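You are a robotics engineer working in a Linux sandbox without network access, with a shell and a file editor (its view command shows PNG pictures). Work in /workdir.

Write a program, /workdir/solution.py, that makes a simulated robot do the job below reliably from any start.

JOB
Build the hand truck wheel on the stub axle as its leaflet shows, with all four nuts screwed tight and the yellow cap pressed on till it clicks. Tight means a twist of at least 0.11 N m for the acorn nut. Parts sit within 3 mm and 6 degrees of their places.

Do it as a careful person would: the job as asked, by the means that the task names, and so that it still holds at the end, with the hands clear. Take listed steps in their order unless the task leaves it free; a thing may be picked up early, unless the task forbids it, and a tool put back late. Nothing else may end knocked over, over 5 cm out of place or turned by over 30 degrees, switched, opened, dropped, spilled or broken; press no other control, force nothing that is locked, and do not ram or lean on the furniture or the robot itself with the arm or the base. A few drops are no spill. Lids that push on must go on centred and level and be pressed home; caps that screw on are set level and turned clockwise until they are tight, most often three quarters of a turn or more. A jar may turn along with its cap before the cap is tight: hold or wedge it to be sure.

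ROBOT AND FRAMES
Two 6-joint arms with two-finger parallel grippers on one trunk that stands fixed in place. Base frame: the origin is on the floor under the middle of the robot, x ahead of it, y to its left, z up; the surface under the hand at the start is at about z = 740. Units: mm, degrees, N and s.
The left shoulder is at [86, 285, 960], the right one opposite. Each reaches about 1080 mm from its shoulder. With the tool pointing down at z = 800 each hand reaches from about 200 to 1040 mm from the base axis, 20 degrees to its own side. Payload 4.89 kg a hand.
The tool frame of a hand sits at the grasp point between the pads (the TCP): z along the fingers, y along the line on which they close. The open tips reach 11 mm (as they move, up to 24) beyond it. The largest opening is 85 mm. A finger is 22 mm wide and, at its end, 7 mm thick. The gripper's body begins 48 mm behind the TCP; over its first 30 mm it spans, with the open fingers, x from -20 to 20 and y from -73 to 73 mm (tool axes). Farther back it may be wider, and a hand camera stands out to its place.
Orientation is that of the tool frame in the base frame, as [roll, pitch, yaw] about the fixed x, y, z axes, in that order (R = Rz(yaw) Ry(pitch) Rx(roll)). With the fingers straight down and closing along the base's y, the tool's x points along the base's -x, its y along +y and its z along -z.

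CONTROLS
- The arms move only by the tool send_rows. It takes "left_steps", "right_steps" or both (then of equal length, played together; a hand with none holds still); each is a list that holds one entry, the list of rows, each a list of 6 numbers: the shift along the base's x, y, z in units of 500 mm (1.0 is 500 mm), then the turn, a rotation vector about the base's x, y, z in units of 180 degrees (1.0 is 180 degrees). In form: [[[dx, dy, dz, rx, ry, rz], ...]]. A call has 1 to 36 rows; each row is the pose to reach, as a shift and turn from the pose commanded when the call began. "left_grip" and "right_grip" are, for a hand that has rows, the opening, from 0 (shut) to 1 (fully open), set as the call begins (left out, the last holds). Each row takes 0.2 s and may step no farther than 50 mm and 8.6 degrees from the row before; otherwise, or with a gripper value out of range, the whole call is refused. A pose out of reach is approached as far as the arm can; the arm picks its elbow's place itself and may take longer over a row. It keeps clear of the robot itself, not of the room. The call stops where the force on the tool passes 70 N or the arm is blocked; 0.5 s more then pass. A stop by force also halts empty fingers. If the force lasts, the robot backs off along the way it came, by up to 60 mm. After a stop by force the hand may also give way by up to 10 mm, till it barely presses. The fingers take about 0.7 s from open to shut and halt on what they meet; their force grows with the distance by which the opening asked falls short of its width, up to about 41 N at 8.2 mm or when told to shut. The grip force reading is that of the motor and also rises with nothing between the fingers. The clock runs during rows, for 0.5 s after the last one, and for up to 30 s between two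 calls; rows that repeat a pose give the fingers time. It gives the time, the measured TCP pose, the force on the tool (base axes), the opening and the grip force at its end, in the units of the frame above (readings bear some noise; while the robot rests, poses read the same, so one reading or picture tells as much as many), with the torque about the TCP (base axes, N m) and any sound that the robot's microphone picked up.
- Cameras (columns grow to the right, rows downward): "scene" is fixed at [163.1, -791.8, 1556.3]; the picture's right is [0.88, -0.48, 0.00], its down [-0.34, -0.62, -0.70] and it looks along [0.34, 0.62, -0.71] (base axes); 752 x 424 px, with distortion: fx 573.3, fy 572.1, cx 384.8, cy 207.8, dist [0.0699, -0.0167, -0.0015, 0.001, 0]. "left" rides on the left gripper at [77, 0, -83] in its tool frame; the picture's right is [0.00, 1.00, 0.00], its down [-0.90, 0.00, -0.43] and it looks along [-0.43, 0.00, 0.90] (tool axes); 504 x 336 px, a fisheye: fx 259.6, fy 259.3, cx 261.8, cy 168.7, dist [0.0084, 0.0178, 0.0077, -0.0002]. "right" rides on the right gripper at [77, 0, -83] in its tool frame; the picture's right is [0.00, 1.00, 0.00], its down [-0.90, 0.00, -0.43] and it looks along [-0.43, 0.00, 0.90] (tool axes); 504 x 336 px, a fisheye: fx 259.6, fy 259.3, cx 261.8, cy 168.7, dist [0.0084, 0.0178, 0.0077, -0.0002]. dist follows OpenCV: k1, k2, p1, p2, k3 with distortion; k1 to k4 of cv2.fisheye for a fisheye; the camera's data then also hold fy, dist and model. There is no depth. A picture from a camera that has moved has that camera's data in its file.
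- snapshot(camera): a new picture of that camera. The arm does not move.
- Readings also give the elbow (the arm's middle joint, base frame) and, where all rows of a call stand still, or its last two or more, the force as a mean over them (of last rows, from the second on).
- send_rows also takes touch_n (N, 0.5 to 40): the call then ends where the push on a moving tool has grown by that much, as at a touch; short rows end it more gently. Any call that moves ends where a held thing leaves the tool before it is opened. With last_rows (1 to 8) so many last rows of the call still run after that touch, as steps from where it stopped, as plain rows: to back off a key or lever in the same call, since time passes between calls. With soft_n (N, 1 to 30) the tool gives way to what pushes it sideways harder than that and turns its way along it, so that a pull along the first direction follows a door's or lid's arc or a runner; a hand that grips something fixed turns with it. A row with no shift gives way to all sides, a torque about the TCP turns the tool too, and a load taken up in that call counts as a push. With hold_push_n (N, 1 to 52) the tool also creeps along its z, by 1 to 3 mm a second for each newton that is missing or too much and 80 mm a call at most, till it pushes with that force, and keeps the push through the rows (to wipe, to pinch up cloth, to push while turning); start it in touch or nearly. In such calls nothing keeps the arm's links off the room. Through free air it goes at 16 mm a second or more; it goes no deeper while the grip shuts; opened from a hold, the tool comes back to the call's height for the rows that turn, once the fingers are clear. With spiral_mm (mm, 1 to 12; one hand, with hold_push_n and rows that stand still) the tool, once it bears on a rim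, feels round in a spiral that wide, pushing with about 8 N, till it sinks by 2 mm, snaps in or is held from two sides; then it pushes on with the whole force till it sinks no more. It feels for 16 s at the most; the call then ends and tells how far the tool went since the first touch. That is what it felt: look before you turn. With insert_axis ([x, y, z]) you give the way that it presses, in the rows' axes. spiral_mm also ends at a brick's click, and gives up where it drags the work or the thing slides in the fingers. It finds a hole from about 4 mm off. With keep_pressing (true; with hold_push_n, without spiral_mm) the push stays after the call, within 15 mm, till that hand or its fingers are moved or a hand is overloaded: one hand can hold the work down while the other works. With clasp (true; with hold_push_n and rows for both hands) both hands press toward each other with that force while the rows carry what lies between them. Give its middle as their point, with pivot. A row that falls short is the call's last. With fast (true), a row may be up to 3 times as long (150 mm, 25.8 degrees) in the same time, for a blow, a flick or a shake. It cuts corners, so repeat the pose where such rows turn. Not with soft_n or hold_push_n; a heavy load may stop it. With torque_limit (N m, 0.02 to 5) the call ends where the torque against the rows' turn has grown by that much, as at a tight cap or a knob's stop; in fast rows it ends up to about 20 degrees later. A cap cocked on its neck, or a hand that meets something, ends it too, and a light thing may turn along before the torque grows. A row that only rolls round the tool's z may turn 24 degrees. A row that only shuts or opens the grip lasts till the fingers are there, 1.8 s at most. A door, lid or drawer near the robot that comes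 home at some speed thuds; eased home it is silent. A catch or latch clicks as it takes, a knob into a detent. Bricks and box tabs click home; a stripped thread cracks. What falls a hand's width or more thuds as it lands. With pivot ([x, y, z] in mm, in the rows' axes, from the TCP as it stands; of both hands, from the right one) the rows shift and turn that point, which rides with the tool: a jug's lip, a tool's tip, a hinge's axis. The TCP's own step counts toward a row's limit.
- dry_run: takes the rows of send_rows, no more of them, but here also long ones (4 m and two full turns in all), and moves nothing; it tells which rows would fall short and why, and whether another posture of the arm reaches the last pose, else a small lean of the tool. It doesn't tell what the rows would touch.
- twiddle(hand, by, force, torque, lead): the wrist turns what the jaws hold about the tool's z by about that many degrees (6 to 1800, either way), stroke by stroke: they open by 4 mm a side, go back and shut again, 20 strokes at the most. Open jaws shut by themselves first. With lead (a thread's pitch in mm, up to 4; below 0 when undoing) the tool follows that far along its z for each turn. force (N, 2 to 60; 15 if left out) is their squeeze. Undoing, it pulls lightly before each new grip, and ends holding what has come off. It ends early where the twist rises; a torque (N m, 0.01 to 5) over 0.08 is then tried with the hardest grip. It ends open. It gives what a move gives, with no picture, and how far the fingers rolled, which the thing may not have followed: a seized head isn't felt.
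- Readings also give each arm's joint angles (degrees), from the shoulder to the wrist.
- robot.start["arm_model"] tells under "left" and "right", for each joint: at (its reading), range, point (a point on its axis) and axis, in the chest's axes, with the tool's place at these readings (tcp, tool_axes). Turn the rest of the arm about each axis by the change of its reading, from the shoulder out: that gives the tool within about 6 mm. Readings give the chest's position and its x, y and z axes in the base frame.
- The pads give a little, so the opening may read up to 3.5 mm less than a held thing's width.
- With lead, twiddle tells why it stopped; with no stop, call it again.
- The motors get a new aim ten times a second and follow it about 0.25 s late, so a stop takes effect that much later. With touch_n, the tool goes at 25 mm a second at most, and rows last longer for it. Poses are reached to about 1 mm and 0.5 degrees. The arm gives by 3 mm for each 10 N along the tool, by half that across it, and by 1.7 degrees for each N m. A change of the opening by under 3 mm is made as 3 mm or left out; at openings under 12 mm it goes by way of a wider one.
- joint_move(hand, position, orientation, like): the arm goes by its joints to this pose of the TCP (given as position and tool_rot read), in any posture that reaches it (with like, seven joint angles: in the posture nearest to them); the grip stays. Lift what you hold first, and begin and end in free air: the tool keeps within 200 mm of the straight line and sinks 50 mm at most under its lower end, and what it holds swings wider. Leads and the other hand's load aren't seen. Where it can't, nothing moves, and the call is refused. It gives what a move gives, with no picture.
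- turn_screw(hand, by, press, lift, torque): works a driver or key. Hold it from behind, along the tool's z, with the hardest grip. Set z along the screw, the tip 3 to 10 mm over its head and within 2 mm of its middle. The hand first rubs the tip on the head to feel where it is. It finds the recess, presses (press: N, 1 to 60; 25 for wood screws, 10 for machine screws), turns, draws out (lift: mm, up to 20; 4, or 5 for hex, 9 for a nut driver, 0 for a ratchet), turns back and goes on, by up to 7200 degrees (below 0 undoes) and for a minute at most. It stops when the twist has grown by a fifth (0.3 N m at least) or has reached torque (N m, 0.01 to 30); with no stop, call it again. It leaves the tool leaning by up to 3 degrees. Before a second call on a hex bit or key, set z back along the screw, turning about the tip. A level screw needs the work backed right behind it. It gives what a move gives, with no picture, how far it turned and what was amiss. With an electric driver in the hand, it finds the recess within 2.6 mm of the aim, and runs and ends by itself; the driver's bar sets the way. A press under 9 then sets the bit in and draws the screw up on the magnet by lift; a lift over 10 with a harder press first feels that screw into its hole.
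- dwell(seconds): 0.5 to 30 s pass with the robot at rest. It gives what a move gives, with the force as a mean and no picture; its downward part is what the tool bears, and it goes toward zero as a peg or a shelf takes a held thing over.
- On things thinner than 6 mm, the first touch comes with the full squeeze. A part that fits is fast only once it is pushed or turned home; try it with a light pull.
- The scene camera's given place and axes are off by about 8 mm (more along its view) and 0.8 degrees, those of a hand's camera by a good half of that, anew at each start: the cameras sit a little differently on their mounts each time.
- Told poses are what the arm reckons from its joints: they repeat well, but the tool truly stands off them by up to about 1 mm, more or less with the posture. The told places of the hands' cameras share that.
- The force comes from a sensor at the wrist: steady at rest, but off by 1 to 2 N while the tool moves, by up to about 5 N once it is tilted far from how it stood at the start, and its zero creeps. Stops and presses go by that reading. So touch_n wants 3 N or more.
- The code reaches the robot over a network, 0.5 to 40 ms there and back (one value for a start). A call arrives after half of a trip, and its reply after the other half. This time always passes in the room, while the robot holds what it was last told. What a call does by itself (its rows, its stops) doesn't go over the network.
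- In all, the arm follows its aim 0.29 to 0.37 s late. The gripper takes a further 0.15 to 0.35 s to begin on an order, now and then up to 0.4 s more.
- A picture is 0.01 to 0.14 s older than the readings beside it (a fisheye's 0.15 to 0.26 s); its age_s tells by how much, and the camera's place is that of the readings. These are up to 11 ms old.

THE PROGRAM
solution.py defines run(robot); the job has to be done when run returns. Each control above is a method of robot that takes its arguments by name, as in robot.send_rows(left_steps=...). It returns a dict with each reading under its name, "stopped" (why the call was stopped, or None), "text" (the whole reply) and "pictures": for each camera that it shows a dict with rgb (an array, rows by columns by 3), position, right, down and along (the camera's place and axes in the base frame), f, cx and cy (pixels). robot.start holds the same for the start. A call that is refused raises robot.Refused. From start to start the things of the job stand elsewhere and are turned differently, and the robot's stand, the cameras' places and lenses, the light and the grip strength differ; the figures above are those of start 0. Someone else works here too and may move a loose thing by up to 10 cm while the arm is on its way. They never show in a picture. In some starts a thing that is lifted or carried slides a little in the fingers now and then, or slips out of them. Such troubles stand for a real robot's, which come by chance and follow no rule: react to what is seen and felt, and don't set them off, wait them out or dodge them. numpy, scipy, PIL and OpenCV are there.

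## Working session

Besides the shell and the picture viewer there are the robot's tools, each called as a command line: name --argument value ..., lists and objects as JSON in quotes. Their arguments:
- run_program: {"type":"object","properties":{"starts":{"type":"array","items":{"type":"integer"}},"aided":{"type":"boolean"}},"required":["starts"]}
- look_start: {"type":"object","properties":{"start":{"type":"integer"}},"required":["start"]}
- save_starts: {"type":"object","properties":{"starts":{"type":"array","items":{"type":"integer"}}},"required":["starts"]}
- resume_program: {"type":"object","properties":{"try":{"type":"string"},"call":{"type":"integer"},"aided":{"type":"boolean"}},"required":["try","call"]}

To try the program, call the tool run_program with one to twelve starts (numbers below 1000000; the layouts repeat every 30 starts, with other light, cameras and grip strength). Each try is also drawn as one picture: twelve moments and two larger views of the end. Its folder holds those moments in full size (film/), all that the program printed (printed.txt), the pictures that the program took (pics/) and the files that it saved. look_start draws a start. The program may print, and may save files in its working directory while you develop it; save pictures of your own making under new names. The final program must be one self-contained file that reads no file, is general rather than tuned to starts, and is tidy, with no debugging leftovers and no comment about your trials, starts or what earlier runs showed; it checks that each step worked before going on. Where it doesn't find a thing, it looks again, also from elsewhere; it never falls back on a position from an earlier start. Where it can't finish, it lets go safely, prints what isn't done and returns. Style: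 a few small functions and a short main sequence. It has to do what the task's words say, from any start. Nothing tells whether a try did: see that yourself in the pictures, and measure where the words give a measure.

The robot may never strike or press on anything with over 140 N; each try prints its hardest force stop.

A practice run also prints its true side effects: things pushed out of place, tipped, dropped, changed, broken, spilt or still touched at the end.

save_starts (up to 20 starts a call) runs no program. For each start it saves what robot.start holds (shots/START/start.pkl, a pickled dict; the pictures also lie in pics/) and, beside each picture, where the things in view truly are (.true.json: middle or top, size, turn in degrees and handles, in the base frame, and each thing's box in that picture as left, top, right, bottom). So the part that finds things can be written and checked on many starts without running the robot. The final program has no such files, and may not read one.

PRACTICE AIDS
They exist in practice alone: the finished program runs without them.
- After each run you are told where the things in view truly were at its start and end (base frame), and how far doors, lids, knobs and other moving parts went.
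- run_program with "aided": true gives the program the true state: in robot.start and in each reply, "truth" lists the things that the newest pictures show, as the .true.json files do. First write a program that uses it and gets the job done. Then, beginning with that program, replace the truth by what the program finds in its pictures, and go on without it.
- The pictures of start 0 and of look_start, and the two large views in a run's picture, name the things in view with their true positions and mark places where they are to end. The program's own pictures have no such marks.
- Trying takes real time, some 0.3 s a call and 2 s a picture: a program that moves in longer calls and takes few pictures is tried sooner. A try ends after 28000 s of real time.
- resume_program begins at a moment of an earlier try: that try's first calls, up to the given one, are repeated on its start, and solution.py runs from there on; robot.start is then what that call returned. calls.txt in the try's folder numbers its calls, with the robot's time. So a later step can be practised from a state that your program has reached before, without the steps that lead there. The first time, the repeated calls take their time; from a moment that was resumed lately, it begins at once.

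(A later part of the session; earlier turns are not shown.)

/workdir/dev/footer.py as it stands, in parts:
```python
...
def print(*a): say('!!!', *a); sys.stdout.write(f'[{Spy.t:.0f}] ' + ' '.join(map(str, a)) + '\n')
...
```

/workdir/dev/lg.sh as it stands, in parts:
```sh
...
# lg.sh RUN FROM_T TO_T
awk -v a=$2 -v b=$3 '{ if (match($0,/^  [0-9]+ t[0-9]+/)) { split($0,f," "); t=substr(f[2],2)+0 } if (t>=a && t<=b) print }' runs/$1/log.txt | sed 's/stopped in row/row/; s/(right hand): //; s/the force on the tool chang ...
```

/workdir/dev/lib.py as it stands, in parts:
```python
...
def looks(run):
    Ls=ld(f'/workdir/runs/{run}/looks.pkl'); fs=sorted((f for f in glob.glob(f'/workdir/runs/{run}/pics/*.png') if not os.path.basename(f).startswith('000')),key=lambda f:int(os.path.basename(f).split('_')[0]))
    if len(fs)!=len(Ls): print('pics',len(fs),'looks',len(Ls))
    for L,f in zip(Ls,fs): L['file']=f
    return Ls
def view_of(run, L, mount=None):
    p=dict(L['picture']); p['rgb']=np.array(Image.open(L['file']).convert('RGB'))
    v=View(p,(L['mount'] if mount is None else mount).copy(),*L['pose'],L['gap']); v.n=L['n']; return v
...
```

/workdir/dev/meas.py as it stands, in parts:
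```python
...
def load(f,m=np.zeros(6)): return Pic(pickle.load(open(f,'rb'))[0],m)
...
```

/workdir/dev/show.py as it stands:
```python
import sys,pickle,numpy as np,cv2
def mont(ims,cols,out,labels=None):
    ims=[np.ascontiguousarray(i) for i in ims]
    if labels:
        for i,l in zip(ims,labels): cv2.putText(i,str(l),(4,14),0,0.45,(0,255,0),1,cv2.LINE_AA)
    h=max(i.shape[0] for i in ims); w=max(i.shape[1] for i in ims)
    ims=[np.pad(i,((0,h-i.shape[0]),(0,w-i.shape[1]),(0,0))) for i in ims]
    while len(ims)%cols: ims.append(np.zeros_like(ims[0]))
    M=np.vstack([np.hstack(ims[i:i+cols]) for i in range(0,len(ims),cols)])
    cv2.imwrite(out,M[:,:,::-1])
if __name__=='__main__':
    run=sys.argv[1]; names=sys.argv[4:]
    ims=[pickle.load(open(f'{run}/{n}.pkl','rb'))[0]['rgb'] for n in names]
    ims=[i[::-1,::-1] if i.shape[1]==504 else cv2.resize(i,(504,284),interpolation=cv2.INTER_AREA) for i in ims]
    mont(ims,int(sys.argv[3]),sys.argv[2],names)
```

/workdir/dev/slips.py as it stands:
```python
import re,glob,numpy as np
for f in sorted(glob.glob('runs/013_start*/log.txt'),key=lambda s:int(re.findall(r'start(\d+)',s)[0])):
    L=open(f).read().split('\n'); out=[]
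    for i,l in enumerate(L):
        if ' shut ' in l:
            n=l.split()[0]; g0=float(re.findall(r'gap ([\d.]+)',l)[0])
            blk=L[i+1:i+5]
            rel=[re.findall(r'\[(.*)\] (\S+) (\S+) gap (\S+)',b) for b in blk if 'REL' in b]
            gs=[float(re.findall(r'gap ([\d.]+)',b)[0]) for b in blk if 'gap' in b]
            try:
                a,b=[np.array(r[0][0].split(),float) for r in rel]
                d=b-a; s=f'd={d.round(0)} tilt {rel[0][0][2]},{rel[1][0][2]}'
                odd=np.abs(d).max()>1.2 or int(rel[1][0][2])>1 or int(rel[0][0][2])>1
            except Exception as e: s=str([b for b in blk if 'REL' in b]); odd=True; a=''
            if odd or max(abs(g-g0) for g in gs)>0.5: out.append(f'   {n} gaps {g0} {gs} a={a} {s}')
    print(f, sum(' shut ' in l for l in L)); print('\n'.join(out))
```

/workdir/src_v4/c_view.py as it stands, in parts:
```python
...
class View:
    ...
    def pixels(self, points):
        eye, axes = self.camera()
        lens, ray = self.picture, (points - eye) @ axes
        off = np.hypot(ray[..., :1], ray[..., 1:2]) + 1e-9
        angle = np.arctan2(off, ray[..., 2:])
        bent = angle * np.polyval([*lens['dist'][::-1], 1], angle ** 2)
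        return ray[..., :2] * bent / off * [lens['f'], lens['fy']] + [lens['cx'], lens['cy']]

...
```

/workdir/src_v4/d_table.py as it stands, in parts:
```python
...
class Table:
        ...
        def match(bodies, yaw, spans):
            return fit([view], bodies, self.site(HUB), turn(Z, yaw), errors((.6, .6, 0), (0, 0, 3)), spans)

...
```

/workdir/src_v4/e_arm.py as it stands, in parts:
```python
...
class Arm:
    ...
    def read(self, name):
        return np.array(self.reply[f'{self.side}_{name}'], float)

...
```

```bash
cd /workdir; for s in 68 69 70 71 72 73 74 75 76 77 78 79; do echo == $s; grep -h "^DROP" runs/024_start$s/log.txt | sed 's/\.0//g' | python3 -c "
import sys,re,ast,numpy as np
for l in sys.stdin:
    k=l.split()[1]; i=l.index(']'); at=np.array(l[l.index('[')+1:i].split(),float); L=ast.literal_eval(l[i+1:].strip())
    print(' ',k,'let go r%.0f z%.0f'%(np.hypot(*at[:2]),at[2]),' | '.join('r%.0f z%.0f t%s'%(np.hypot(*c[:2]),c[2],t) for c,t in L if np.hypot(*c[:2])<170 and not (k=='nut' and abs(np.hypot(*c[:2])-38)<2 and t<2) and not (k=='bearing' and c[2]==38)))
"; done; python3 dev/slips.py 2>/dev/null | tail -40
```

```text
== 68
  sleeve let go r0 z113 r166 z11 t90
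  nut let go r38 z113 r38 z79 t124
  nut let go r67 z113 r114 z12 t0
  nut let go r84 z98 r36 z77 t90
  nut let go r38 z113 
== 69
  sleeve let go r53 z113 r80 z12 t0
  nut let go r38 z113 r35 z81 t75
  nut let go r38 z113 r37 z77 t98 | r49 z84 t95
== 70
  sleeve let go r5 z1135 r81 z12 t180
  nut let go r37 z113 r56 z89 t0
  nut let go r49 z110 r57 z89 t0
  nut let go r53 z113 r116 z12 t0
  cap let go r3 z113 r54 z92 t89
== 71
  nut let go r59 z113 r114 z12 t0
  nut let go r38 z113 r57 z89 t0
  nut let go r253 z113 r36 z77 t98
  washer let go r8 z1157 r38 z80 t3
  cap let go r0 z113 r75 z92 t15
== 72
  bearing let go r8 z113 r117 z5 t0
== 73
  bearing let go r0 z113 r40 z73 t0
  nut let go r38 z113 
  nut let go r17 z113 r41 z81 t0
  nut let go r32 z113 r40 z81 t0
== 74
  sleeve let go r0 z113 r167 z11 t90
  bearing let go r28 z113 r104 z5 t0
  nut let go r278 z113 r146 z7 t98
  nut let go r272 z113 r73 z92 t16
  nut let go r289 z113 r90 z12 t0
== 75
  sleeve let go r2 z113 r43 z78 t90
  bearing let go r0 z1135 
  nut let go r58 z110 r84 z7 t98
  nut let go r25 z113 
  nut let go r37 z113 
== 76
  bearing let go r5 z113 r115 z5 t180
  nut let go r37 z113 r21 z91 t0
  nut let go r37 z113 r21 z91 t0 | r55 z89 t0
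  nut let go r323 z113 r21 z91 t0 | r62 z85 t96
  nut let go r38 z113 r17 z91 t0 | r54 z84 t90 | r35 z77 t98
== 77
  nut let go r58 z113 r90 z8 t90
  nut let go r35 z113 r90 z8 t90
  nut let go r42 z113 r90 z8 t90
== 78
  nut let go r62 z110 r148 z7 t98
  nut let go r38 z113 
  nut let go r38 z113 r114 z7 t90
  nut let go r61 z110 r114 z7 t90
== 79
  sleeve let go r53 z113 r85 z12 t0
  nut let go r16 z113 r37 z77 t90
  nut let go r38 z113 r37 z77 t90 | r40 z79 t122
runs/013_start1/log.txt 10
   washer1 gaps 32.0 [32.0, 31.2, 31.2, 29.6] a=[-0.1  -0.57 18.7 ] d=[ 0.  1. -1.] tilt 0,0
   bearing2 gaps 34.5 [30.4, 0.0, 0.0, 0.0] a=[-0.84  0.9  46.2 ] d=[-124.  -46.  109.] tilt 0,0
   hub3 gaps 40.8 [38.7, 0.0, 0.0, 0.0] a=[-0.5   0.76 58.6 ] d=[ 203. -227.   75.] tilt 0,0
   bearing5 gaps 34.1 [31.2, 0.0, 0.0, 0.0] a=[-0.48 -0.46 45.1 ] d=[-126.  -44.  110.] tilt 0,0
runs/013_start3/log.txt 10
   sleeve4 gaps 22.4 [22.4, 0.0, 0.0, 0.0] a=[ 0.51  0.36 25.8 ] d=[ -73. -192.  123.] tilt 0,90
runs/013_start4/log.txt 10
   collar0 gaps 25.7 [25.7, 25.7, 25.7, 24.8] a=[-1.13  0.34 20.6 ] d=[-0. -1.  0.] tilt 0,0
   bearing2 gaps 34.3 [34.3, 34.3, 34.3, 0.0] a=[-0.84 -0.17 20.8 ] d=[-0.  1. -0.] tilt 0,0
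   sleeve4 gaps 22.8 [22.8, 22.8, 22.8, 21.6] a=[ 0.8  -0.34 25.8 ] d=[0. 1. 0.] tilt 0,0
   tire6 gaps 46.4 [46.4, 46.4, 46.4, 45.2] a=[ 0.19 75.26 29.64] d=[ 0. -0. -0.] tilt 1,0
runs/013_start5/log.txt 10

runs/013_start6/log.txt 10
   washer1 gaps 32.0 [32.0, 32.0, 32.0, 32.0] a=[ 0.13  0.43 19.3 ] d=[ 1. -0. -0.] tilt 0,0
runs/013_start7/log.txt 9

runs/013_start9/log.txt 7
   washer1 gaps 32.0 [32.0, 31.2, 31.2, 31.2] a=[-0.43 -0.13 19.  ] d=[-1. -0.  0.] tilt 1,1
   washer8 gaps 32.0 [32.0, 32.0, 32.0, 31.2] a=[-0.37 -0.06 18.5 ] d=[-1. -1.  1.] tilt 1,1
runs/013_start10/log.txt 9
   washer1 gaps 31.7 [31.7, 31.7, 31.7, 31.7] a=[ 0.53 -0.2  18.9 ] d=[ 1.  1. -0.] tilt 2,2
runs/013_start11/log.txt 10
   hub3 gaps 40.8 [40.8, 29.9, 29.9, 0.0] a=[-0.27  0.15 32.8 ] d=[232. -58.  84.] tilt 0,156
   sleeve4 gaps 22.4 [22.4, 0.0, 0.0, 0.0] a=[ 1.04 -0.44 25.2 ] d=[-62. -72. 125.] tilt 0,90
   bearing5 gaps 34.3 [34.3, 33.7, 33.7, 33.7] a=[-0.17  0.4  20.7 ] d=[-0. -0. -1.] tilt 0,0
   cap13 gaps 29.6 [29.6, 29.6, 29.6, 0.0] a=[-0.45 -0.15 15.6 ] d=[ 0. -0.  0.] tilt 0,0
runs/013_start12/log.txt 10
   washer1 gaps 31.7 [31.7, 31.7, 31.7, 31.7] a=[-0.07 -0.3  18.7 ] d=[1. 1. 0.] tilt 0,0
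   sleeve4 gaps 0.0 [0.0, 0.0, 0.0, 0.0] a=[ 0.1   0.23 72.7 ] d=[ 247. -146.   74.] tilt 0,0
runs/013_start13/log.txt 10
   washer1 gaps 32.0 [32.0, 32.0, 32.0, 32.0] a=[ 0.56 -0.7  18.3 ] d=[-1.  1.  1.] tilt 1,0
   bearing2 gaps 0.0 [0.0, 0.0, 0.0, 0.0] a=[19.23  1.27 75.67] d=[ 244. -198.   81.] tilt 0,0
runs/013_start24/log.txt 9
```

```bash
cd /workdir; cat > dev/t_slip.py <<'E'
import glob,re,pickle,numpy as np,sys
tot=0
for f in sorted(glob.glob('runs/0[12][0-9]_*/log.txt')):
    if f<'runs/016': continue
    L=open(f).read().split('\n')
    try: ax=list(pickle.load(open(f.replace('log.txt','states.pkl'),'rb')).values())[0]['axle']
    except Exception: continue
    tot+=1
    for i,l in enumerate(L):
        if l.startswith('!!!') and 'slipped' in l:
            prev=[x for x in L[max(0,i-40):i] if re.match(r'  \d+ t\d+',x)]
            P=lambda x:np.array(re.search(r' p\[(.*?)\]',x).group(1).split(),float)
            a,b=prev[-2],prev[-1]; w=b.split()
            row=re.search(r'row (\d+)',b)
            print(f[5:16],l.split()[2].ljust(7),w[2],w[3].ljust(22),'row',row and row.group(1),'/',w[4],'t',int(w[1][1:])-int(a.split()[1][1:]),'r %.0f -> %.0f'%(np.hypot(*(P(a)-ax)[:2]),np.hypot(*(P(b)-ax)[:2])),'z %.0f'%(P(b)[2]-740))
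print(tot)
E
python3 dev/t_slip.py
```

```text
016_start32 nut     r go.travel              row 7 / 28 t 2 r 322 -> 307 z 69
016_start32 nut     l go.travel              row 28 / 29 t 6 r 463 -> 293 z 64
016_start33 washer  r go.travel              row 9 / 15 t 3 r 243 -> 107 z 102
016_start33 nut     l go.travel              row 29 / 29 t 7 r 504 -> 478 z 36
016_start38 nut     r go.travel              row 16 / 21 t 4 r 355 -> 328 z 70
018_start59 bearing r go.travel              row 11 / 18 t 2 r 368 -> 145 z 109
018_start59 nut     r go.travel              row 15 / 20 t 4 r 410 -> 104 z 125
018_start59 nut     r go.travel              row 3 / 27 t 1 r 16 -> 20 z 142
018_start59 nut     r go.travel              row 3 / 24 t 1 r 15 -> 20 z 141
018_start59 cap     r go.travel              row 9 / 18 t 2 r 383 -> 212 z 86
018_start59 cap     r go.travel              row 6 / 34 t 3 r 338 -> 337 z 201
020_start43 bearing r go.travel              row 12 / 15 t 3 r 270 -> 44 z 140
020_start43 nut     r go.travel              row 12 / 22 t 3 r 456 -> 212 z 90
020_start46 bearing r go.travel              row 5 / 19 t 2 r 417 -> 376 z 96
020_start48 nut     r go.travel              row 24 / 24 t 6 r 203 -> 224 z 36
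020_start49 bearing r go.travel              row 11 / 21 t 3 r 512 -> 263 z 95
020_start49 tire    r slip_on.lower          row 8 / 23 t 2 r 73 -> 73 z 136
020_start49 tire    r go.travel              row 4 / 11 t 2 r 91 -> 91 z 160
021_start30 tire    r go.travel              row 7 / 14 t 2 r 188 -> 120 z 164
021_start36 nut     r go.travel              row 7 / 15 t 2 r 243 -> 170 z 104
021_start42 sleeve  r go.travel              row 9 / 13 t 3 r 210 -> 78 z 132
021_start56 nut     r go.travel              row 11 / 25 t 2 r 340 -> 293 z 72
021_start57 sleeve  r go.travel              row 8 / 12 t 2 r 164 -> 81 z 133
021_start57 bearing r go.travel              row 6 / 18 t 2 r 382 -> 317 z 94
021_start57 nut     r go.travel              row 8 / 16 t 2 r 253 -> 160 z 114
022_start61 nut     r travel                 row 5 / 23 t 2 r 166 -> 156 z 98
022_start61 rim     r travel                 row 12 / 21 t 3 r 470 -> 227 z 92
022_start61 nut     l travel                 row 3 / 35 t 1 r 257 -> 258 z 70
022_start63 bearing r travel                 row 11 / 13 t 3 r 157 -> 16 z 140
022_start63 bearing r travel                 row 10 / 15 t 3 r 291 -> 94 z 124
022_start63 tire    r travel                 row 5 / 17 t 1 r 217 -> 197 z 122
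022_start63 nut     r travel                 row 28 / 28 t 6 r 305 -> 287 z 43
022_start63 nut     r travel                 row 5 / 8 t 2 r 448 -> 405 z 94
022_start63 nut     l travel                 row 26 / 27 t 5 r 504 -> 444 z 78
022_start64 nut     l travel                 row 13 / 26 t 4 r 174 -> 189 z 98
022_start65 sleeve  r travel                 row 8 / 16 t 2 r 328 -> 200 z 99
024_start69 collar  r travel                 row 5 / 19 t 1 r 413 -> 364 z 97
024_start69 rim     r travel                 row 5 / 21 t 2 r 463 -> 416 z 65
024_start69 nut     l travel                 row 10 / 15 t 3 r 476 -> 328 z 64
024_start70 nut     l travel                 row 12 / 26 t 4 r 382 -> 333 z 69
024_start70 nut     r travel                 row 11 / 11 t 3 r 376 -> 160 z 123
024_start70 washer  r travel                 row 5 / 10 t 1 r 292 -> 233 z 65
024_start71 nut     r travel                 row 9 / 9 t 2 r 303 -> 152 z 122
024_start71 nut     r travel                 row 9 / 12 t 3 r 34 -> 187 z 94
024_start71 washer  r travel                 row 3 / 22 t 1 r 32 -> 33 z 139
024_start72 sleeve  r travel                 row 4 / 9 t 1 r 210 -> 196 z 101
024_start72 bearing r travel                 row 11 / 11 t 2 r 117 -> 1 z 140
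024_start73 nut     r travel                 row 13 / 22 t 3 r 361 -> 354 z 71
024_start75 washer  r travel                 row 9 / 15 t 2 r 243 -> 94 z 115
024_start75 nut     r travel                 row 5 / 17 t 1 r 301 -> 255 z 95
024_start75 nut     r travel                 row 6 / 12 t 2 r 377 -> 297 z 96
024_start76 nut     l travel                 row 4 / 24 t 2 r 358 -> 357 z 68
024_start76 nut     r travel                 row 17 / 29 t 4 r 304 -> 294 z 69
024_start77 nut     r travel                 row 7 / 22 t 2 r 238 -> 234 z 70
58
```

```bash
cd /workdir; cat dev/t_exam.py dev/lib.py; for s in 68 69 73 76 79; do echo == $s; grep -E "^(EXAMINE|TAKE|!!!|DROP| FIT recognise)" runs/024_start$s/log.txt | awk '/^DROP nut/{p=1} p' | sed 's/FIT recognise //; s/moved.*sharp/sh/' | grep -v EXAMINE | cut -c1-150 | head -0; done
```

```text
# re-runs examine on logged views: t_exam.py RUN.. [-v]
import sys; sys.path.insert(0,'/workdir/dev')
from lib import *
from multiprocessing import Pool
def table_of(s):
    tb=Table(s['axle']); tb.wheel,tb.wheel_yaw,tb.leaflet,tb.rests,tb.mounted=s['wheel'],s['wheel_yaw'],s['leaflet'],s['rests'],STEPS[:s['done']]
    tb.things=[Thing(*t) for t in s['things']]; return tb
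def one(run):
    cv2.setNumThreads(1)
    Ls=looks(run); byn={L['n']:L for L in Ls}; S=ld(f'/workdir/runs/{run}/states.pkl'); out=[]
    lines=open(f'/workdir/runs/{run}/log.txt').read().split('\n'); last=0; yaw=None
    for i,l in enumerate(lines):
        if m:=re.match(r'  (\d+) t',l): last=int(m[1])
        if m:=re.match(r'====.* call (\d+)',l): last=int(m[1])
        if m:=re.match(r' WHEEL #\d+ True \[(.*?)\] yaw (\S+)',l): yaw=(np.array(m[1].split(),float),float(m[2]))
        m=re.match(r'EXAMINE (\w+) \[(.*?)\] (\S+) for (\w+)',l)
        if not m: continue
        two=[L for L in Ls if L['n']>last and 'examine' in L['who']][:2]
        if len(two)<2: continue
        tb=table_of(S[max(k for k in S if k<=last)]); at=np.array(m[2].split(),float); kind=m[4]; part=PARTS[kind]
        if yaw: tb.wheel,tb.wheel_yaw=yaw
        views=[view_of(run,L) for L in two]
        if part.large: tb.note(views,at,160,True)
        tb.note(views,at,120,False)
        guesses=[g for tw in twins(kind) for g in tb.spots(views,tw,at,25+part.radius/3)[:1]]
        r=recognise(views,guesses)
        ts=[t for t in two[1]['truth']+two[0]['truth'] if KIND.get(t['name'].split()[-1]) in twins(kind) and apart(t['centre'],at)<30+part.radius/3]
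        t=min(ts,key=lambda t:np.linalg.norm(t['centre']-at),default=None)
        if r: c=r[1]+r[2][:,2]*PARTS[r[0]].height/2
        ok=(not r and not t) or (r and t and KIND[t['name'].split()[-1]]==r[0] and np.linalg.norm(c-t['centre'])<4 and (abs(tilt(r[2])-t['tilt'])<12 or PARTS[r[0]].two_sided and abs(180-tilt(r[2])-t['tilt'])<12))
        out.append((bool(ok),f"{run} #{two[0]['n']} {kind} at {at} -> {r and (r[0],c,round(tilt(r[2])))} true {t and (t['name'],t['centre'],t['tilt'])}"))
    return out
if __name__=='__main__':
    runs=[a for a in sys.argv[1:] if a[0]!='-']
    with Pool(2) as p: R=sum(p.map(one,runs,1),[])
    for ok,s in R:
        if not ok or '-v' in sys.argv: print(ok,s.replace('array',''))
    print(sum(r[0] for r in R),'of',len(R))
import glob,pickle,sys,time,re,os
for _f in sorted(glob.glob('/workdir/src/[a-y]_*.py')): exec(compile(open(_f).read(),_f,'exec'))
sys.path.insert(0,'/workdir/dev')
from show import mont
np.set_printoptions(suppress=True,precision=2,linewidth=200)
def ld(f): return pickle.load(open(f,'rb'))
def overlay(v,bodies,foot,R,size=300,half=None):
    eye,_=v.camera(); P,_=contour(bodies,(eye-foot)@R); q=v.pixels(P@R.T+foot)
    c=(q.min(0)+q.max(0))/2; h=half or np.abs(q-c).max()*1.3; k=size/2/h
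    A=np.array([[k,0,size/2-k*c[0]],[0,k,size/2-k*c[1]]])
    im=cv2.warpAffine(v.picture['rgb'],A,(size,size),flags=cv2.INTER_CUBIC)
    for w in q: cv2.circle(im,tuple(int(round(a)) for a in A@[*w,1]),1 if size>250 else 0,(0,255,0),-1)
    return im[::-1,::-1]
CAL=ld('/workdir/out/cal.pkl')
KIND={'collar':'collar','washer':'washer','bearing':'bearing','hub':'hub','sleeve':'sleeve','tire':'tire','plate':'rim','nut':'nut','cap':'cap'}
def truth_pose(t):
    k=KIND[t['name'].split()[-1]]; c=np.array(t['centre'],float)
    if t['tilt']<10: R=turn(Z,t['yaw'])
    elif k=='nut': R=turn(Z,t['yaw']+90)@turn(Y,-90)
    else: R=turn(Y,-t['tilt'])
    return c-R[:,2]*t['size'][2]/2,R
def pairs(kinds=None):
    for f in sorted(glob.glob('/workdir/runs/013_start*/*_a.pkl')):
        run='runs/'+f.split('/')[-2]; tag=f.split('/')[-1][:-6]; k=KIND[re.sub(r'\d','',tag)]
        if kinds and k not in kinds: continue
        m=CAL[run,'left' if k=='nut' else 'right'].copy()
        (pa,ra),(pb,rb)=ld(f),ld(f[:-5]+'b.pkl')
        c=np.array(pb['position'])+150*np.array(pb['along'])
        ts=[t for t in rb['truth'] if KIND.get(t['name'].split()[-1])==k]
        t=min(ts,key=lambda t:np.linalg.norm(t['centre']-c))
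        yield run,tag,k,[V(pa,m),V(pb,m)],t

CAMAX=Rotation.from_matrix(np.array([[0,1,0],[-.9,0,-.43],[-.43,0,.9]]).T).as_matrix()
def toolpose(p):
    A=np.column_stack([p[a] for a in ('right','down','along')]); R=Rotation.from_matrix(A@CAMAX.T).as_matrix()
    return np.array(p['position'])-R@[77,0,-83],R
def V(p,m,gap=85): return View(p,m,*toolpose(p),gap)
SHAPES={k:p.bodies for k,p in PARTS.items()}; SHAPES['stand']=STAND
from PIL import Image
def looks(run):
    Ls=ld(f'/workdir/runs/{run}/looks.pkl'); fs=sorted((f for f in glob.glob(f'/workdir/runs/{run}/pics/*.png') if not os.path.basename(f).startswith('000')),key=lambda f:int(os.path.basename(f).split('_')[0]))
    if len(fs)!=len(Ls): print('pics',len(fs),'looks',len(Ls))
    for L,f in zip(Ls,fs): L['file']=f
    return Ls
def view_of(run, L, mount=None):
    p=dict(L['picture']); p['rgb']=np.array(Image.open(L['file']).convert('RGB'))
    v=View(p,(L['mount'] if mount is None else mount).copy(),*L['pose'],L['gap']); v.n=L['n']; return v
def mounts(run): 
    s=ld(f'/workdir/runs/{run}/states.pkl'); s=s[min(s)]; return dict(right=s['arms'][0][0],left=s['arms'][1][0]),s
== 68
== 69
== 73
== 76
== 79
```

```bash
cd /workdir; R=$(ls runs | grep ^024); time python3 dev/t_exam.py $R -v > out/exam024.txt; tail -1 out/exam024.txt; python3 - <<'E'
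import re
for l in open('/workdir/out/exam024.txt'):
    m=re.search(r"true \(.*?\[(.*?)\]",l)
    high=m and float(m[1].replace(',',' ').split()[2])>800
    if l.startswith('False'):
        l=re.sub(r'\.\d+','',l).replace('024_start','').replace("'",'').replace('acorn ','').replace('ball ','').replace('axle ','').replace('False ',''); print(re.sub(r' +',' ',l.strip()))
E
```

```text
616 of 756
68 #204 sleeve at [ 579 -224 752 ] -> (cap, ([ 580, -224, 755. ]), 90) true (spacer sleeve, [579, -225, 751], 90)
68 #206 sleeve at [ 832 -429 751. ] -> (sleeve, ([ 826, -428, 760]), 90) true (cap, [833, -431, 751], 0)
68 #263 sleeve at [ 604 -224 751] -> (sleeve, ([ 604, -223, 752. ]), 0) true None
68 #382 nut at [559 42 813 ] -> (nut, ([556. , 44, 820 ]), 90) true (nut, [560, 38, 819], 123)
68 #628 nut at [581 56 777 ] -> (nut, ([569, 36, 821]), 90) true (nut, [570, 38, 819], 122)
68 #642 nut at [611 34 759 ] -> None true (nut, [598, 20, 821], 0)
68 #746 nut at [599 40 753 ] -> None true (nut, [601, 14, 821], 0)
68 #851 nut at [556 36 850] -> (washer, ([559, 24, 833]), 60) true (nut, [558, 34, 850], 9)
68 #853 nut at [559 24 833] -> (nut, ([558, 34, 849]), 0) true (nut, [557, 36, 829], 0)
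69 #412 nut at [678 -89 825 ] -> (nut, ([678, -89, 821 ]), 90) true (nut, [682, -89, 821], 75)
69 #424 nut at [660 -77 759 ] -> (nut, ([679, -89, 820]), 90) true (nut, [681, -90, 820], 77)
69 #438 nut at [886 343 751. ] -> None true (nut, [889, 343, 747], 90)
69 #522 nut at [840 384 751. ] -> None true (nut, [841, 381, 747], 90)
69 #627 nut at [679 -89 820] -> (washer, ([ 676, -102, 804]), 34) true (nut, [678, -98, 817], 97)
69 #644 nut at [676 -98 818] -> (washer, ([690, -94, 841]), 37) true (nut, [679, -98, 817], 98)
69 #664 nut at [681 -83 829] -> (washer, ([683, -99, 813]), 90) true (nut, [685, -81, 817], 98)
69 #688 nut at [ 677 -101 819 ] -> (washer, ([688, -92, 807]), 90) true (nut, [678, -101, 817], 98)
69 #711 nut at [ 677 -101 819 ] -> (washer, ([694 , -90, 806]), 67) true (nut, [678, -101, 817], 98)
69 #728 nut at [ 677 -101 819] -> (washer, ([694, -93, 806]), 66) true (nut, [678, -101, 817], 98)
69 #748 nut at [675 -98 827 ] -> (washer, ([689, -91, 807]), 42) true (nut, [678, -101, 817], 98)
69 #776 nut at [778 -88 751. ] -> (washer, ([771. , -91, 848]), 69) true None
69 #866 nut at [ 679 -102 820] -> (washer, ([ 676, -114, 811]), 63) true (nut, [679, -105, 817], 98)
69 #884 nut at [ 678 -104 819 ] -> (nut, ([ 676. , -104, 824]), 0) true (nut, [679, -105, 817], 98)
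69 #908 nut at [ 678 -104 818] -> (washer, ([ 689 , -114, 805]), 63) true (nut, [679, -105, 817], 98)
69 #931 nut at [ 678 -105 817 ] -> (nut, ([ 679, -106, 813]), 0) true (nut, [679, -105, 817], 98)
69 #949 nut at [ 679 -104 816] -> (washer, ([707, -99, 851]), 0) true (nut, [679, -105, 817], 97)
71 #519 nut at [729 50 751. ] -> (washer, ([721, 51, 756. ]), 90) true (nut, [730, 50, 747], 98)
71 #552 nut at [580 175 752] -> None true (nut, [580, 175, 752], 0)
71 #554 nut at [729 296 751. ] -> (nut, ([731, 298, 747 ]), 90) true (nut, [729, 296, 747], 90)
71 #571 nut at [555 125 753] -> None true (nut, [556, 125, 752], 0)
71 #805 nut at [850 67 751. ] -> (washer, ([861, 65, 756. ]), 90) true None
71 #817 nut at [854 -32 747 ] -> (nut, ([857, -23, 747 ]), 90) true None
71 #833 nut at [579 182 751. ] -> None true (nut, [580, 175, 752], 0)
71 #936 washer at [ 622 -185. 855 ] -> (washer, ([ 635, -180, 822]), 0) true (nut, [636, -181, 821], 0)
71 #956 washer at [850 68 751. ] -> (nut, ([855, 66, 747 ]), 90) true None
71 #962 washer at [854 15 747 ] -> (washer, ([860, 29, 747 ]), 22) true None
71 #1186 washer at [ 646 -193 777 ] -> (washer, ([ 641, -177, 825]), 17) true (washer, [636, -181, 816], 18)
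71 #1203 washer at [ 638 -199 753 ] -> (washer, ([ 641, -197, 751]), 0) true (washer, [639, -178, 816], 18)
71 #1311 washer at [ 617 -183 849 ] -> (washer, ([ 639, -178, 816]), 23) true (nut, [639, -179, 821], 0)
71 #1355 cap at [ 662 -209 829. ] -> (cap, ([ 661, -209 , 833]), 0) true (cap, [661, -209, 832], 15)
72 #215 sleeve at [380 -99 752 ] -> (sleeve, ([381, -97, 752. ]), 0) true None
72 #295 bearing at [ 600 -258 751 ] -> None true (bearing, [573, -242, 813], 0)
72 #320 bearing at [ 564 -201. 831] -> None true (bearing, [564, -209, 833], 64)
72 #322 bearing at [ 530 -140 751 ] -> (bearing, ([ 529, -141, 757]), 58) true None
72 #465 bearing at [ 530 -139 745 ] -> (bearing, ([ 528, -141, 757]), 57) true None
72 #594 bearing at [ 599 -256 751 ] -> (bearing, ([ 604 , -257, 757]), 56) true None
72 #596 bearing at [ 531 -260 745 ] -> (bearing, ([ 529, -254, 757 ]), 90) true None
72 #770 bearing at [ 545 -138 793 ] -> (bearing, ([ 533, -142, 758]), 63) true None
73 #771 nut at [ 748 -274 751. ] -> (nut, ([ 755, -274, 747 ]), 90) true None
73 #782 nut at [ 604 -141 822] -> (washer, ([ 621, -125, 741 ]), 0) true (nut, [597, -148, 821], 0)
73 #788 nut at [ 614 -127 752] -> (nut, ([ 613, -128 , 747 ]), 90) true (nut, [597, -148, 821], 0)
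73 #802 nut at [ 612 -129 766] -> None true (nut, [597, -148, 821], 0)
73 #808 nut at [ 755 -274 747 ] -> (nut, ([ 759, -278, 751 ]), 0) true None
73 #826 nut at [ 756 -274 747 ] -> (nut, ([ 761, -278, 751 ]), 0) true None
73 #895 nut at [ 598 -148 825 ] -> (nut, ([ 594, -147, 826]), 0) true (nut, [597, -148, 821], 0)
73 #934 nut at [ 614 -108 837 ] -> (nut, ([ 623, -132, 747 ]), 90) true (nut, [587, -119, 821], 0)
73 #944 nut at [ 745 -283. 751. ] -> (nut, ([ 756, -274, 747 ]), 90) true None
73 #962 nut at [ 606 -146 821] -> (washer, ([ 619, -165, 773]), 0) true (nut, [606, -146, 821], 0)
73 #968 nut at [ 610 -163 775] -> (nut, ([ 605, -146, 821]), 0) true (nut, [596, -172, 821], 0)
73 #990 nut at [ 606 -146 821] -> (washer, ([ 603 , -144, 806]), 50) true (nut, [606, -146, 821], 0)
74 #207 sleeve at [529 275 751] -> (sleeve, ([528, 276, 752. ]), 0) true None
74 #308 nut at [579 199 751. ] -> (nut, ([578 , 203, 747 ]), 90) true (nut, [579, 199, 747], 90)
74 #489 nut at [606 87 777 ] -> None true (nut, [583, 71, 832], 16)
74 #503 nut at [584 75 831 ] -> (nut, ([587, 74, 833 ]), 90) true (nut, [583, 71, 832], 16)
74 #566 nut at [556 78 825 ] -> None true (nut, [566, 90, 752], 0)
74 #584 nut at [526 55 837 ] -> (washer, ([505, 45, 836]), 46) true None
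74 #589 nut at [562 434 751. ] -> None true (nut, [561, 431, 747], 90)
75 #160 washer at [ 601 -211 759 ] -> (nut, ([ 606, -208, 747 ]), 90) true None
75 #278 bearing at [ 531 -207 745 ] -> (bearing, ([ 528, -203, 757 ]), 90) true None
75 #632 nut at [605. 151 753] -> None true (nut, [605, 149, 752], 0)
75 #723 nut at [608 -98 837 ] -> None true (nut, [593, -123, 821], 0)
75 #862 nut at [572 227 751. ] -> None true (nut, [578, 220, 752], 0)
75 #1041 nut at [ 772 -333 747 ] -> (nut, ([ 772, -333, 747 ]), 90) true None
75 #1133 nut at [ 766 -341 751. ] -> (nut, ([ 772, -333, 747 ]), 90) true None
75 #1216 nut at [ 621 -126 769 ] -> None true (nut, [596, -129, 821], 0)
75 #1258 nut at [ 501 -170 837 ] -> (washer, ([ 532, -169, 847]), 53) true (nut, [532, -171, 821], 0)
75 #1278 nut at [ 752 -253 751. ] -> (nut, ([ 780, -272, 747 ]), 90) true None
75 #1430 nut at [ 770 -175 751. ] -> (nut, ([ 780, -187, 751 ]), 0) true None
76 #372 nut at [ 554 -133 825 ] -> (washer, ([ 559, -133, 807]), 55) true (nut, [547, -140, 831], 0)
76 #380 nut at [535 298 751. ] -> None true (nut, [533, 296, 747], 90)
76 #400 nut at [ 559 -133 807] -> (washer, ([ 558, -133, 810]), 51) true (nut, [547, -140, 831], 0)
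76 #458 nut at [ 532 -103 783 ] -> (washer, ([ 548, -103, 756. ]), 90) true (nut, [516, -112, 825], 96)
76 #460 nut at [ 548 -103 756. ] -> (washer, ([ 544, -121, 817]), 90) true None
76 #607 nut at [ 546 -138 837 ] -> (nut, ([ 536, -134, 821]), 90) true (nut, [550, -142, 831], 0)
76 #617 nut at [ 779 -365 751. ] -> (nut, ([ 782, -372, 747 ]), 90) true None
76 #633 nut at [ 517 -111 826] -> (washer, ([ 531, -129, 805]), 77) true (nut, [522, -117, 824], 90)
76 #653 nut at [ 542 -133 829 ] -> (washer, ([ 543, -133, 824]), 58) true (nut, [551, -142, 831], 0)
76 #676 nut at [ 543 -133 824] -> (nut, ([ 540, -136, 819]), 90) true (nut, [536, -136, 817], 96)
77 #390 nut at [760 403 751. ] -> None true (nut, [761, 400, 747], 90)
77 #604 nut at [635 -76 825 ] -> None true (nut, [625, -92, 748], 90)
77 #609 nut at [763 -61 837 ] -> None true (nut, [741, -72, 821], 0)
77 #614 nut at [945 58 751. ] -> (washer, ([957, 52 , 746]), 20) true None
77 #655 nut at [946 23 754] -> (nut, ([954 , 8, 747 ]), 90) true None
77 #666 nut at [949 50 750] -> (washer, ([947, 51, 752]), 47) true None
77 #668 nut at [945 -51 751. ] -> (nut, ([955, -73, 751 ]), 0) true None
77 #680 nut at [947 51 753] -> (nut, ([949, 56, 747 ]), 90) true None
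77 #800 nut at [ 955 -221 751. ] -> (nut, ([ 954, -195, 747 ]), 90) true None
77 #818 nut at [949 56 747 ] -> (washer, ([959, 55, 741 ]), 0) true None
77 #829 nut at [954. 8 747 ] -> (nut, ([952, 9, 751 ]), 0) true None
77 #842 nut at [950 57 756. ] -> (washer, ([964, 61, 756. ]), 90) true None
77 #857 nut at [948. -93 751. ] -> (nut, ([949, -78, 758]), 90) true None
77 #876 nut at [944 57 762] -> (washer, ([958, 49, 755]), 65) true None
77 #896 nut at [944 58 751. ] -> (washer, ([955 , 56, 756. ]), 90) true None
77 #907 nut at [ 952 -107 751. ] -> (nut, ([957, -92, 747 ]), 90) true None
77 #919 nut at [942 58 751. ] -> (nut, ([949, 56, 747 ]), 90) true None
77 #930 nut at [ 954 -196 754] -> (nut, ([ 956, -202, 759 ]), 90) true None
77 #970 nut at [955 -66 747 ] -> (nut, ([953, -77 , 747 ]), 90) true None
77 #975 nut at [952 -8 747 ] -> (nut, ([952, -18, 747 ]), 90) true None
77 #988 nut at [948 -57 755] -> (washer, ([948, -30, 753]), 50) true None
77 #1002 nut at [960 -63 755] -> (nut, ([947, -65, 754]), 90) true None
77 #1008 nut at [948 -45 753] -> (nut, ([956, -66, 747 ]), 90) true None
77 #1021 nut at [948 -47 751. ] -> (washer, ([966, -29, 741 ]), 0) true None
77 #1026 nut at [951 14 747 ] -> (washer, ([945 , 12, 754]), 61) true None
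78 #374 nut at [687 -36 751. ] -> (washer, ([692, -41, 755]), 73) true (nut, [684, -38, 747], 90)
79 #64 collar at [656 -38 751. ] -> None true (collar, [656, -36, 748], 0)
79 #66 collar at [628 7 751. ] -> None true (collar, [622, 20, 748], 1)
79 #287 nut at [606 149 751] -> None true (nut, [606, 150, 752], 0)
79 #442 nut at [440 344 751. ] -> None true (nut, [439, 345, 747], 90)
79 #491 nut at [587 -95 753 ] -> (nut, ([ 570, -113, 822]), 90) true (nut, [570, -113, 817], 90)
79 #506 nut at [ 559 -137 855 ] -> (nut, ([ 571, -113, 821]), 90) true (nut, [555, -112, 819], 122)
79 #521 nut at [587 -91 837 ] -> (nut, ([ 571, -113, 823]), 90) true (nut, [570, -113, 817], 90)
79 #608 nut at [ 712 -406 751. ] -> (washer, ([ 713, -406, 750]), 35) true (washer, [711, -402, 748], 30)
79 #614 nut at [ 571 -113 823] -> (washer, ([ 576, -108, 807 ]), 90) true (nut, [572, -115, 817], 90)
79 #634 nut at [ 805 -351 751. ] -> (nut, ([ 812, -349, 751 ]), 0) true None
79 #639 nut at [ 578 -126 846] -> (washer, ([ 563, -129, 843]), 53) true (nut, [594, -126, 821], 0)
79 #657 nut at [ 572 -114 819] -> (washer, ([ 566, -126, 820 ]), 90) true (nut, [572, -115, 817], 90)
79 #675 nut at [ 805 -350 751. ] -> (nut, ([ 812, -349, 751 ]), 0) true None
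79 #689 nut at [ 573 -114 820] -> (washer, ([ 566 , -129, 808 ]), 63) true (nut, [572, -115, 817], 90)
79 #710 nut at [ 573 -114 818] -> (washer, ([ 563, -114, 811]), 69) true (nut, [572, -115, 817], 90)
79 #716 nut at [588 -99 773] -> (washer, ([ 573, -119 , 844]), 0) true (nut, [572, -115, 817], 90)
79 #735 nut at [ 583 -123 842] -> (washer, ([ 568, -125, 807]), 90) true (nut, [594, -126, 821], 0)
79 #753 nut at [ 572 -114 818] -> (washer, ([ 576, -107, 808]), 90) true (nut, [572, -115, 817], 90)
79 #776 nut at [ 572 -113 817] -> (washer, ([587, -99, 775]), 60) true (nut, [572, -115, 817], 90)
79 #795 nut at [ 550 -124 847] -> (washer, ([ 566, -119 , 826]), 90) true (nut, [556, -113, 819], 122)
79 #797 nut at [ 566 -119 826] -> (nut, ([ 560, -114, 837]), 90) true (nut, [572, -115, 817], 90)
79 #868 nut at [ 564 -119 808] -> (nut, ([ 559, -116 , 831]), 0) true (nut, [572, -115, 817], 90)
79 #895 nut at [ 710 -404 751. ] -> (washer, ([ 707, -405, 745 ]), 13) true (washer, [711, -402, 748], 30)
79 #900 nut at [ 559 -116 831] -> (washer, ([ 562, -118, 807]), 90) true (nut, [553, -116, 817], 90)
79 #916 nut at [ 553 -115 819] -> (nut, ([ 571, -114, 818]), 90) true (nut, [552, -116, 817], 90)
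79 #930 nut at [ 571 -114 818 ] -> (washer, ([553, -86, 784]), 60) true (nut, [570, -114, 817], 90)/workdir/src/c_view.py:183: RuntimeWarning: invalid value encountered in scalar divide
  evidence += facing * np.clip(.65 - light[:4].min() / np.median(light[4:]), -.3, .3)
/workdir/src/c_view.py:183: RuntimeWarning: invalid value encountered in scalar divide
  evidence += facing * np.clip(.65 - light[:4].min() / np.median(light[4:]), -.3, .3)

real	5m23.055s
user	10m1.295s
sys	0m1.074s
```

```bash
cd /workdir; cat dev/show.py; cat > dev/t_see.py <<'E'
# t_see.py RUN:N:x,y,z ...   crops of two views + grey share
import sys; sys.path.insert(0,'/workdir/dev')
from lib import *
rows=[]
for a in sys.argv[1:]:
    run,n,p=a.split(':'); run='024_start'+run if len(run)<4 else run; p=np.array(p.split(','),float)
    two=[L for L in looks(run) if L['n']>=int(n) and L['side']!='scene'][:2]; row=[]
    for L in two:
        v=view_of(run,L); c=v.pixels(p); k=200/110; A=np.array([[k,0,100-k*c[0]],[0,k,100-k*c[1]]])
        row+=[cv2.warpAffine(v.picture['rgb'],A,(200,200),flags=cv2.INTER_CUBIC),cv2.warpAffine(np.uint8(255*v.colours[...,[0,4,1]]),A,(200,200))]
    im=np.hstack(row); cv2.putText(im,a[:14],(2,12),0,.45,(255,255,0),1); rows.append(im)
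if len(rows)%2: rows.append(rows[0]*0)
Image.fromarray(np.vstack([np.hstack(rows[i:i+2]) for i in range(0,len(rows),2)])).save('/workdir/out/m.png')
E
python3 dev/t_see.py 68:382:560,38,819 69:412:682,-89,821 69:627:678,-98,817 76:372:547,-140,831 79:491:570,-113,817 79:614:572,-115,817 73:962:606,-146,821 71:1186:636,-181,816 72:320:564,-209,833 74:489:583,71,832 69:438:889,343,747 71:552:580,175,752; grep -A8 -m1 "EXAMINE nut \[88" runs/024_start69/log.txt | cut -c1-170
```

```text
import sys,pickle,numpy as np,cv2
def mont(ims,cols,out,labels=None):
    ims=[np.ascontiguousarray(i) for i in ims]
    if labels:
        for i,l in zip(ims,labels): cv2.putText(i,str(l),(4,14),0,0.45,(0,255,0),1,cv2.LINE_AA)
    h=max(i.shape[0] for i in ims); w=max(i.shape[1] for i in ims)
    ims=[np.pad(i,((0,h-i.shape[0]),(0,w-i.shape[1]),(0,0))) for i in ims]
    while len(ims)%cols: ims.append(np.zeros_like(ims[0]))
    M=np.vstack([np.hstack(ims[i:i+cols]) for i in range(0,len(ims),cols)])
    cv2.imwrite(out,M[:,:,::-1])
if __name__=='__main__':
    run=sys.argv[1]; names=sys.argv[4:]
    ims=[pickle.load(open(f'{run}/{n}.pkl','rb'))[0]['rgb'] for n in names]
    ims=[i[::-1,::-1] if i.shape[1]==504 else cv2.resize(i,(504,284),interpolation=cv2.INTER_AREA) for i in ims]
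    mont(ims,int(sys.argv[3]),sys.argv[2],names)
EXAMINE nut [886.97 343.79 751.  ] 0.91 for nut
  440 t594 r travel 15 {'fast': True} p[ 449.7 -519.9 1099.5] F[ 0.3  0.5 -0.3] Tz-0.01 gap84.8 q[-34, -15, 110, 94, 90, -34]   
  442 t598 l travel 16 {'fast': True, 'grip': 85} p[887.3 343.6 819.9] F[-0.9 -0.4 -1.2] Tz0.0 gap85.1 q[-4, 56, 54, 110, 90, -4]   
  444 t600 l look_at.spin 4  p[887.3 343.9 819.8] F[ 0.1 -1.2 -0.4] Tz-0.01 gap85.1 q[-4, 56, 54, 110, 90, -94]   
 MEASURE #445 merit 9.0 sharp 0.76 washer c[886.38 354.9  755.64] tilt 49.7 yaw 131.4 dir -48 | err [  8.38 627.9    0.64] true tilt 0 yaw -88.0
 MEASURE #445 merit 18.8 sharp 1.56 nut c[888.15 343.44 749.66] tilt 89.8 yaw 88.0 dir -168 | err [-0.85  0.44  2.66] true tilt 90 yaw 102.0
 FIT recognise #445 moved [ 0.26 -0.67  0.  ] turned [-0.   -0.    0.71] len 471 sharp 1.35 nut c[888.38 342.92 747.5 ] tilt 90.0 yaw 102.8 dir -167 | err [-0.62 -0.08  0
TAKE nut [888.38 342.92 747.5 ] aside=False
  447 t604 l travel 10 {'fast': True, 'grip': 32} p[887.6 343.3 793.6] F[-0.7 -0.4 -1.6] Tz-0.01 gap32.0 q[-4, 58, 55, 113, 90, 9]   
```

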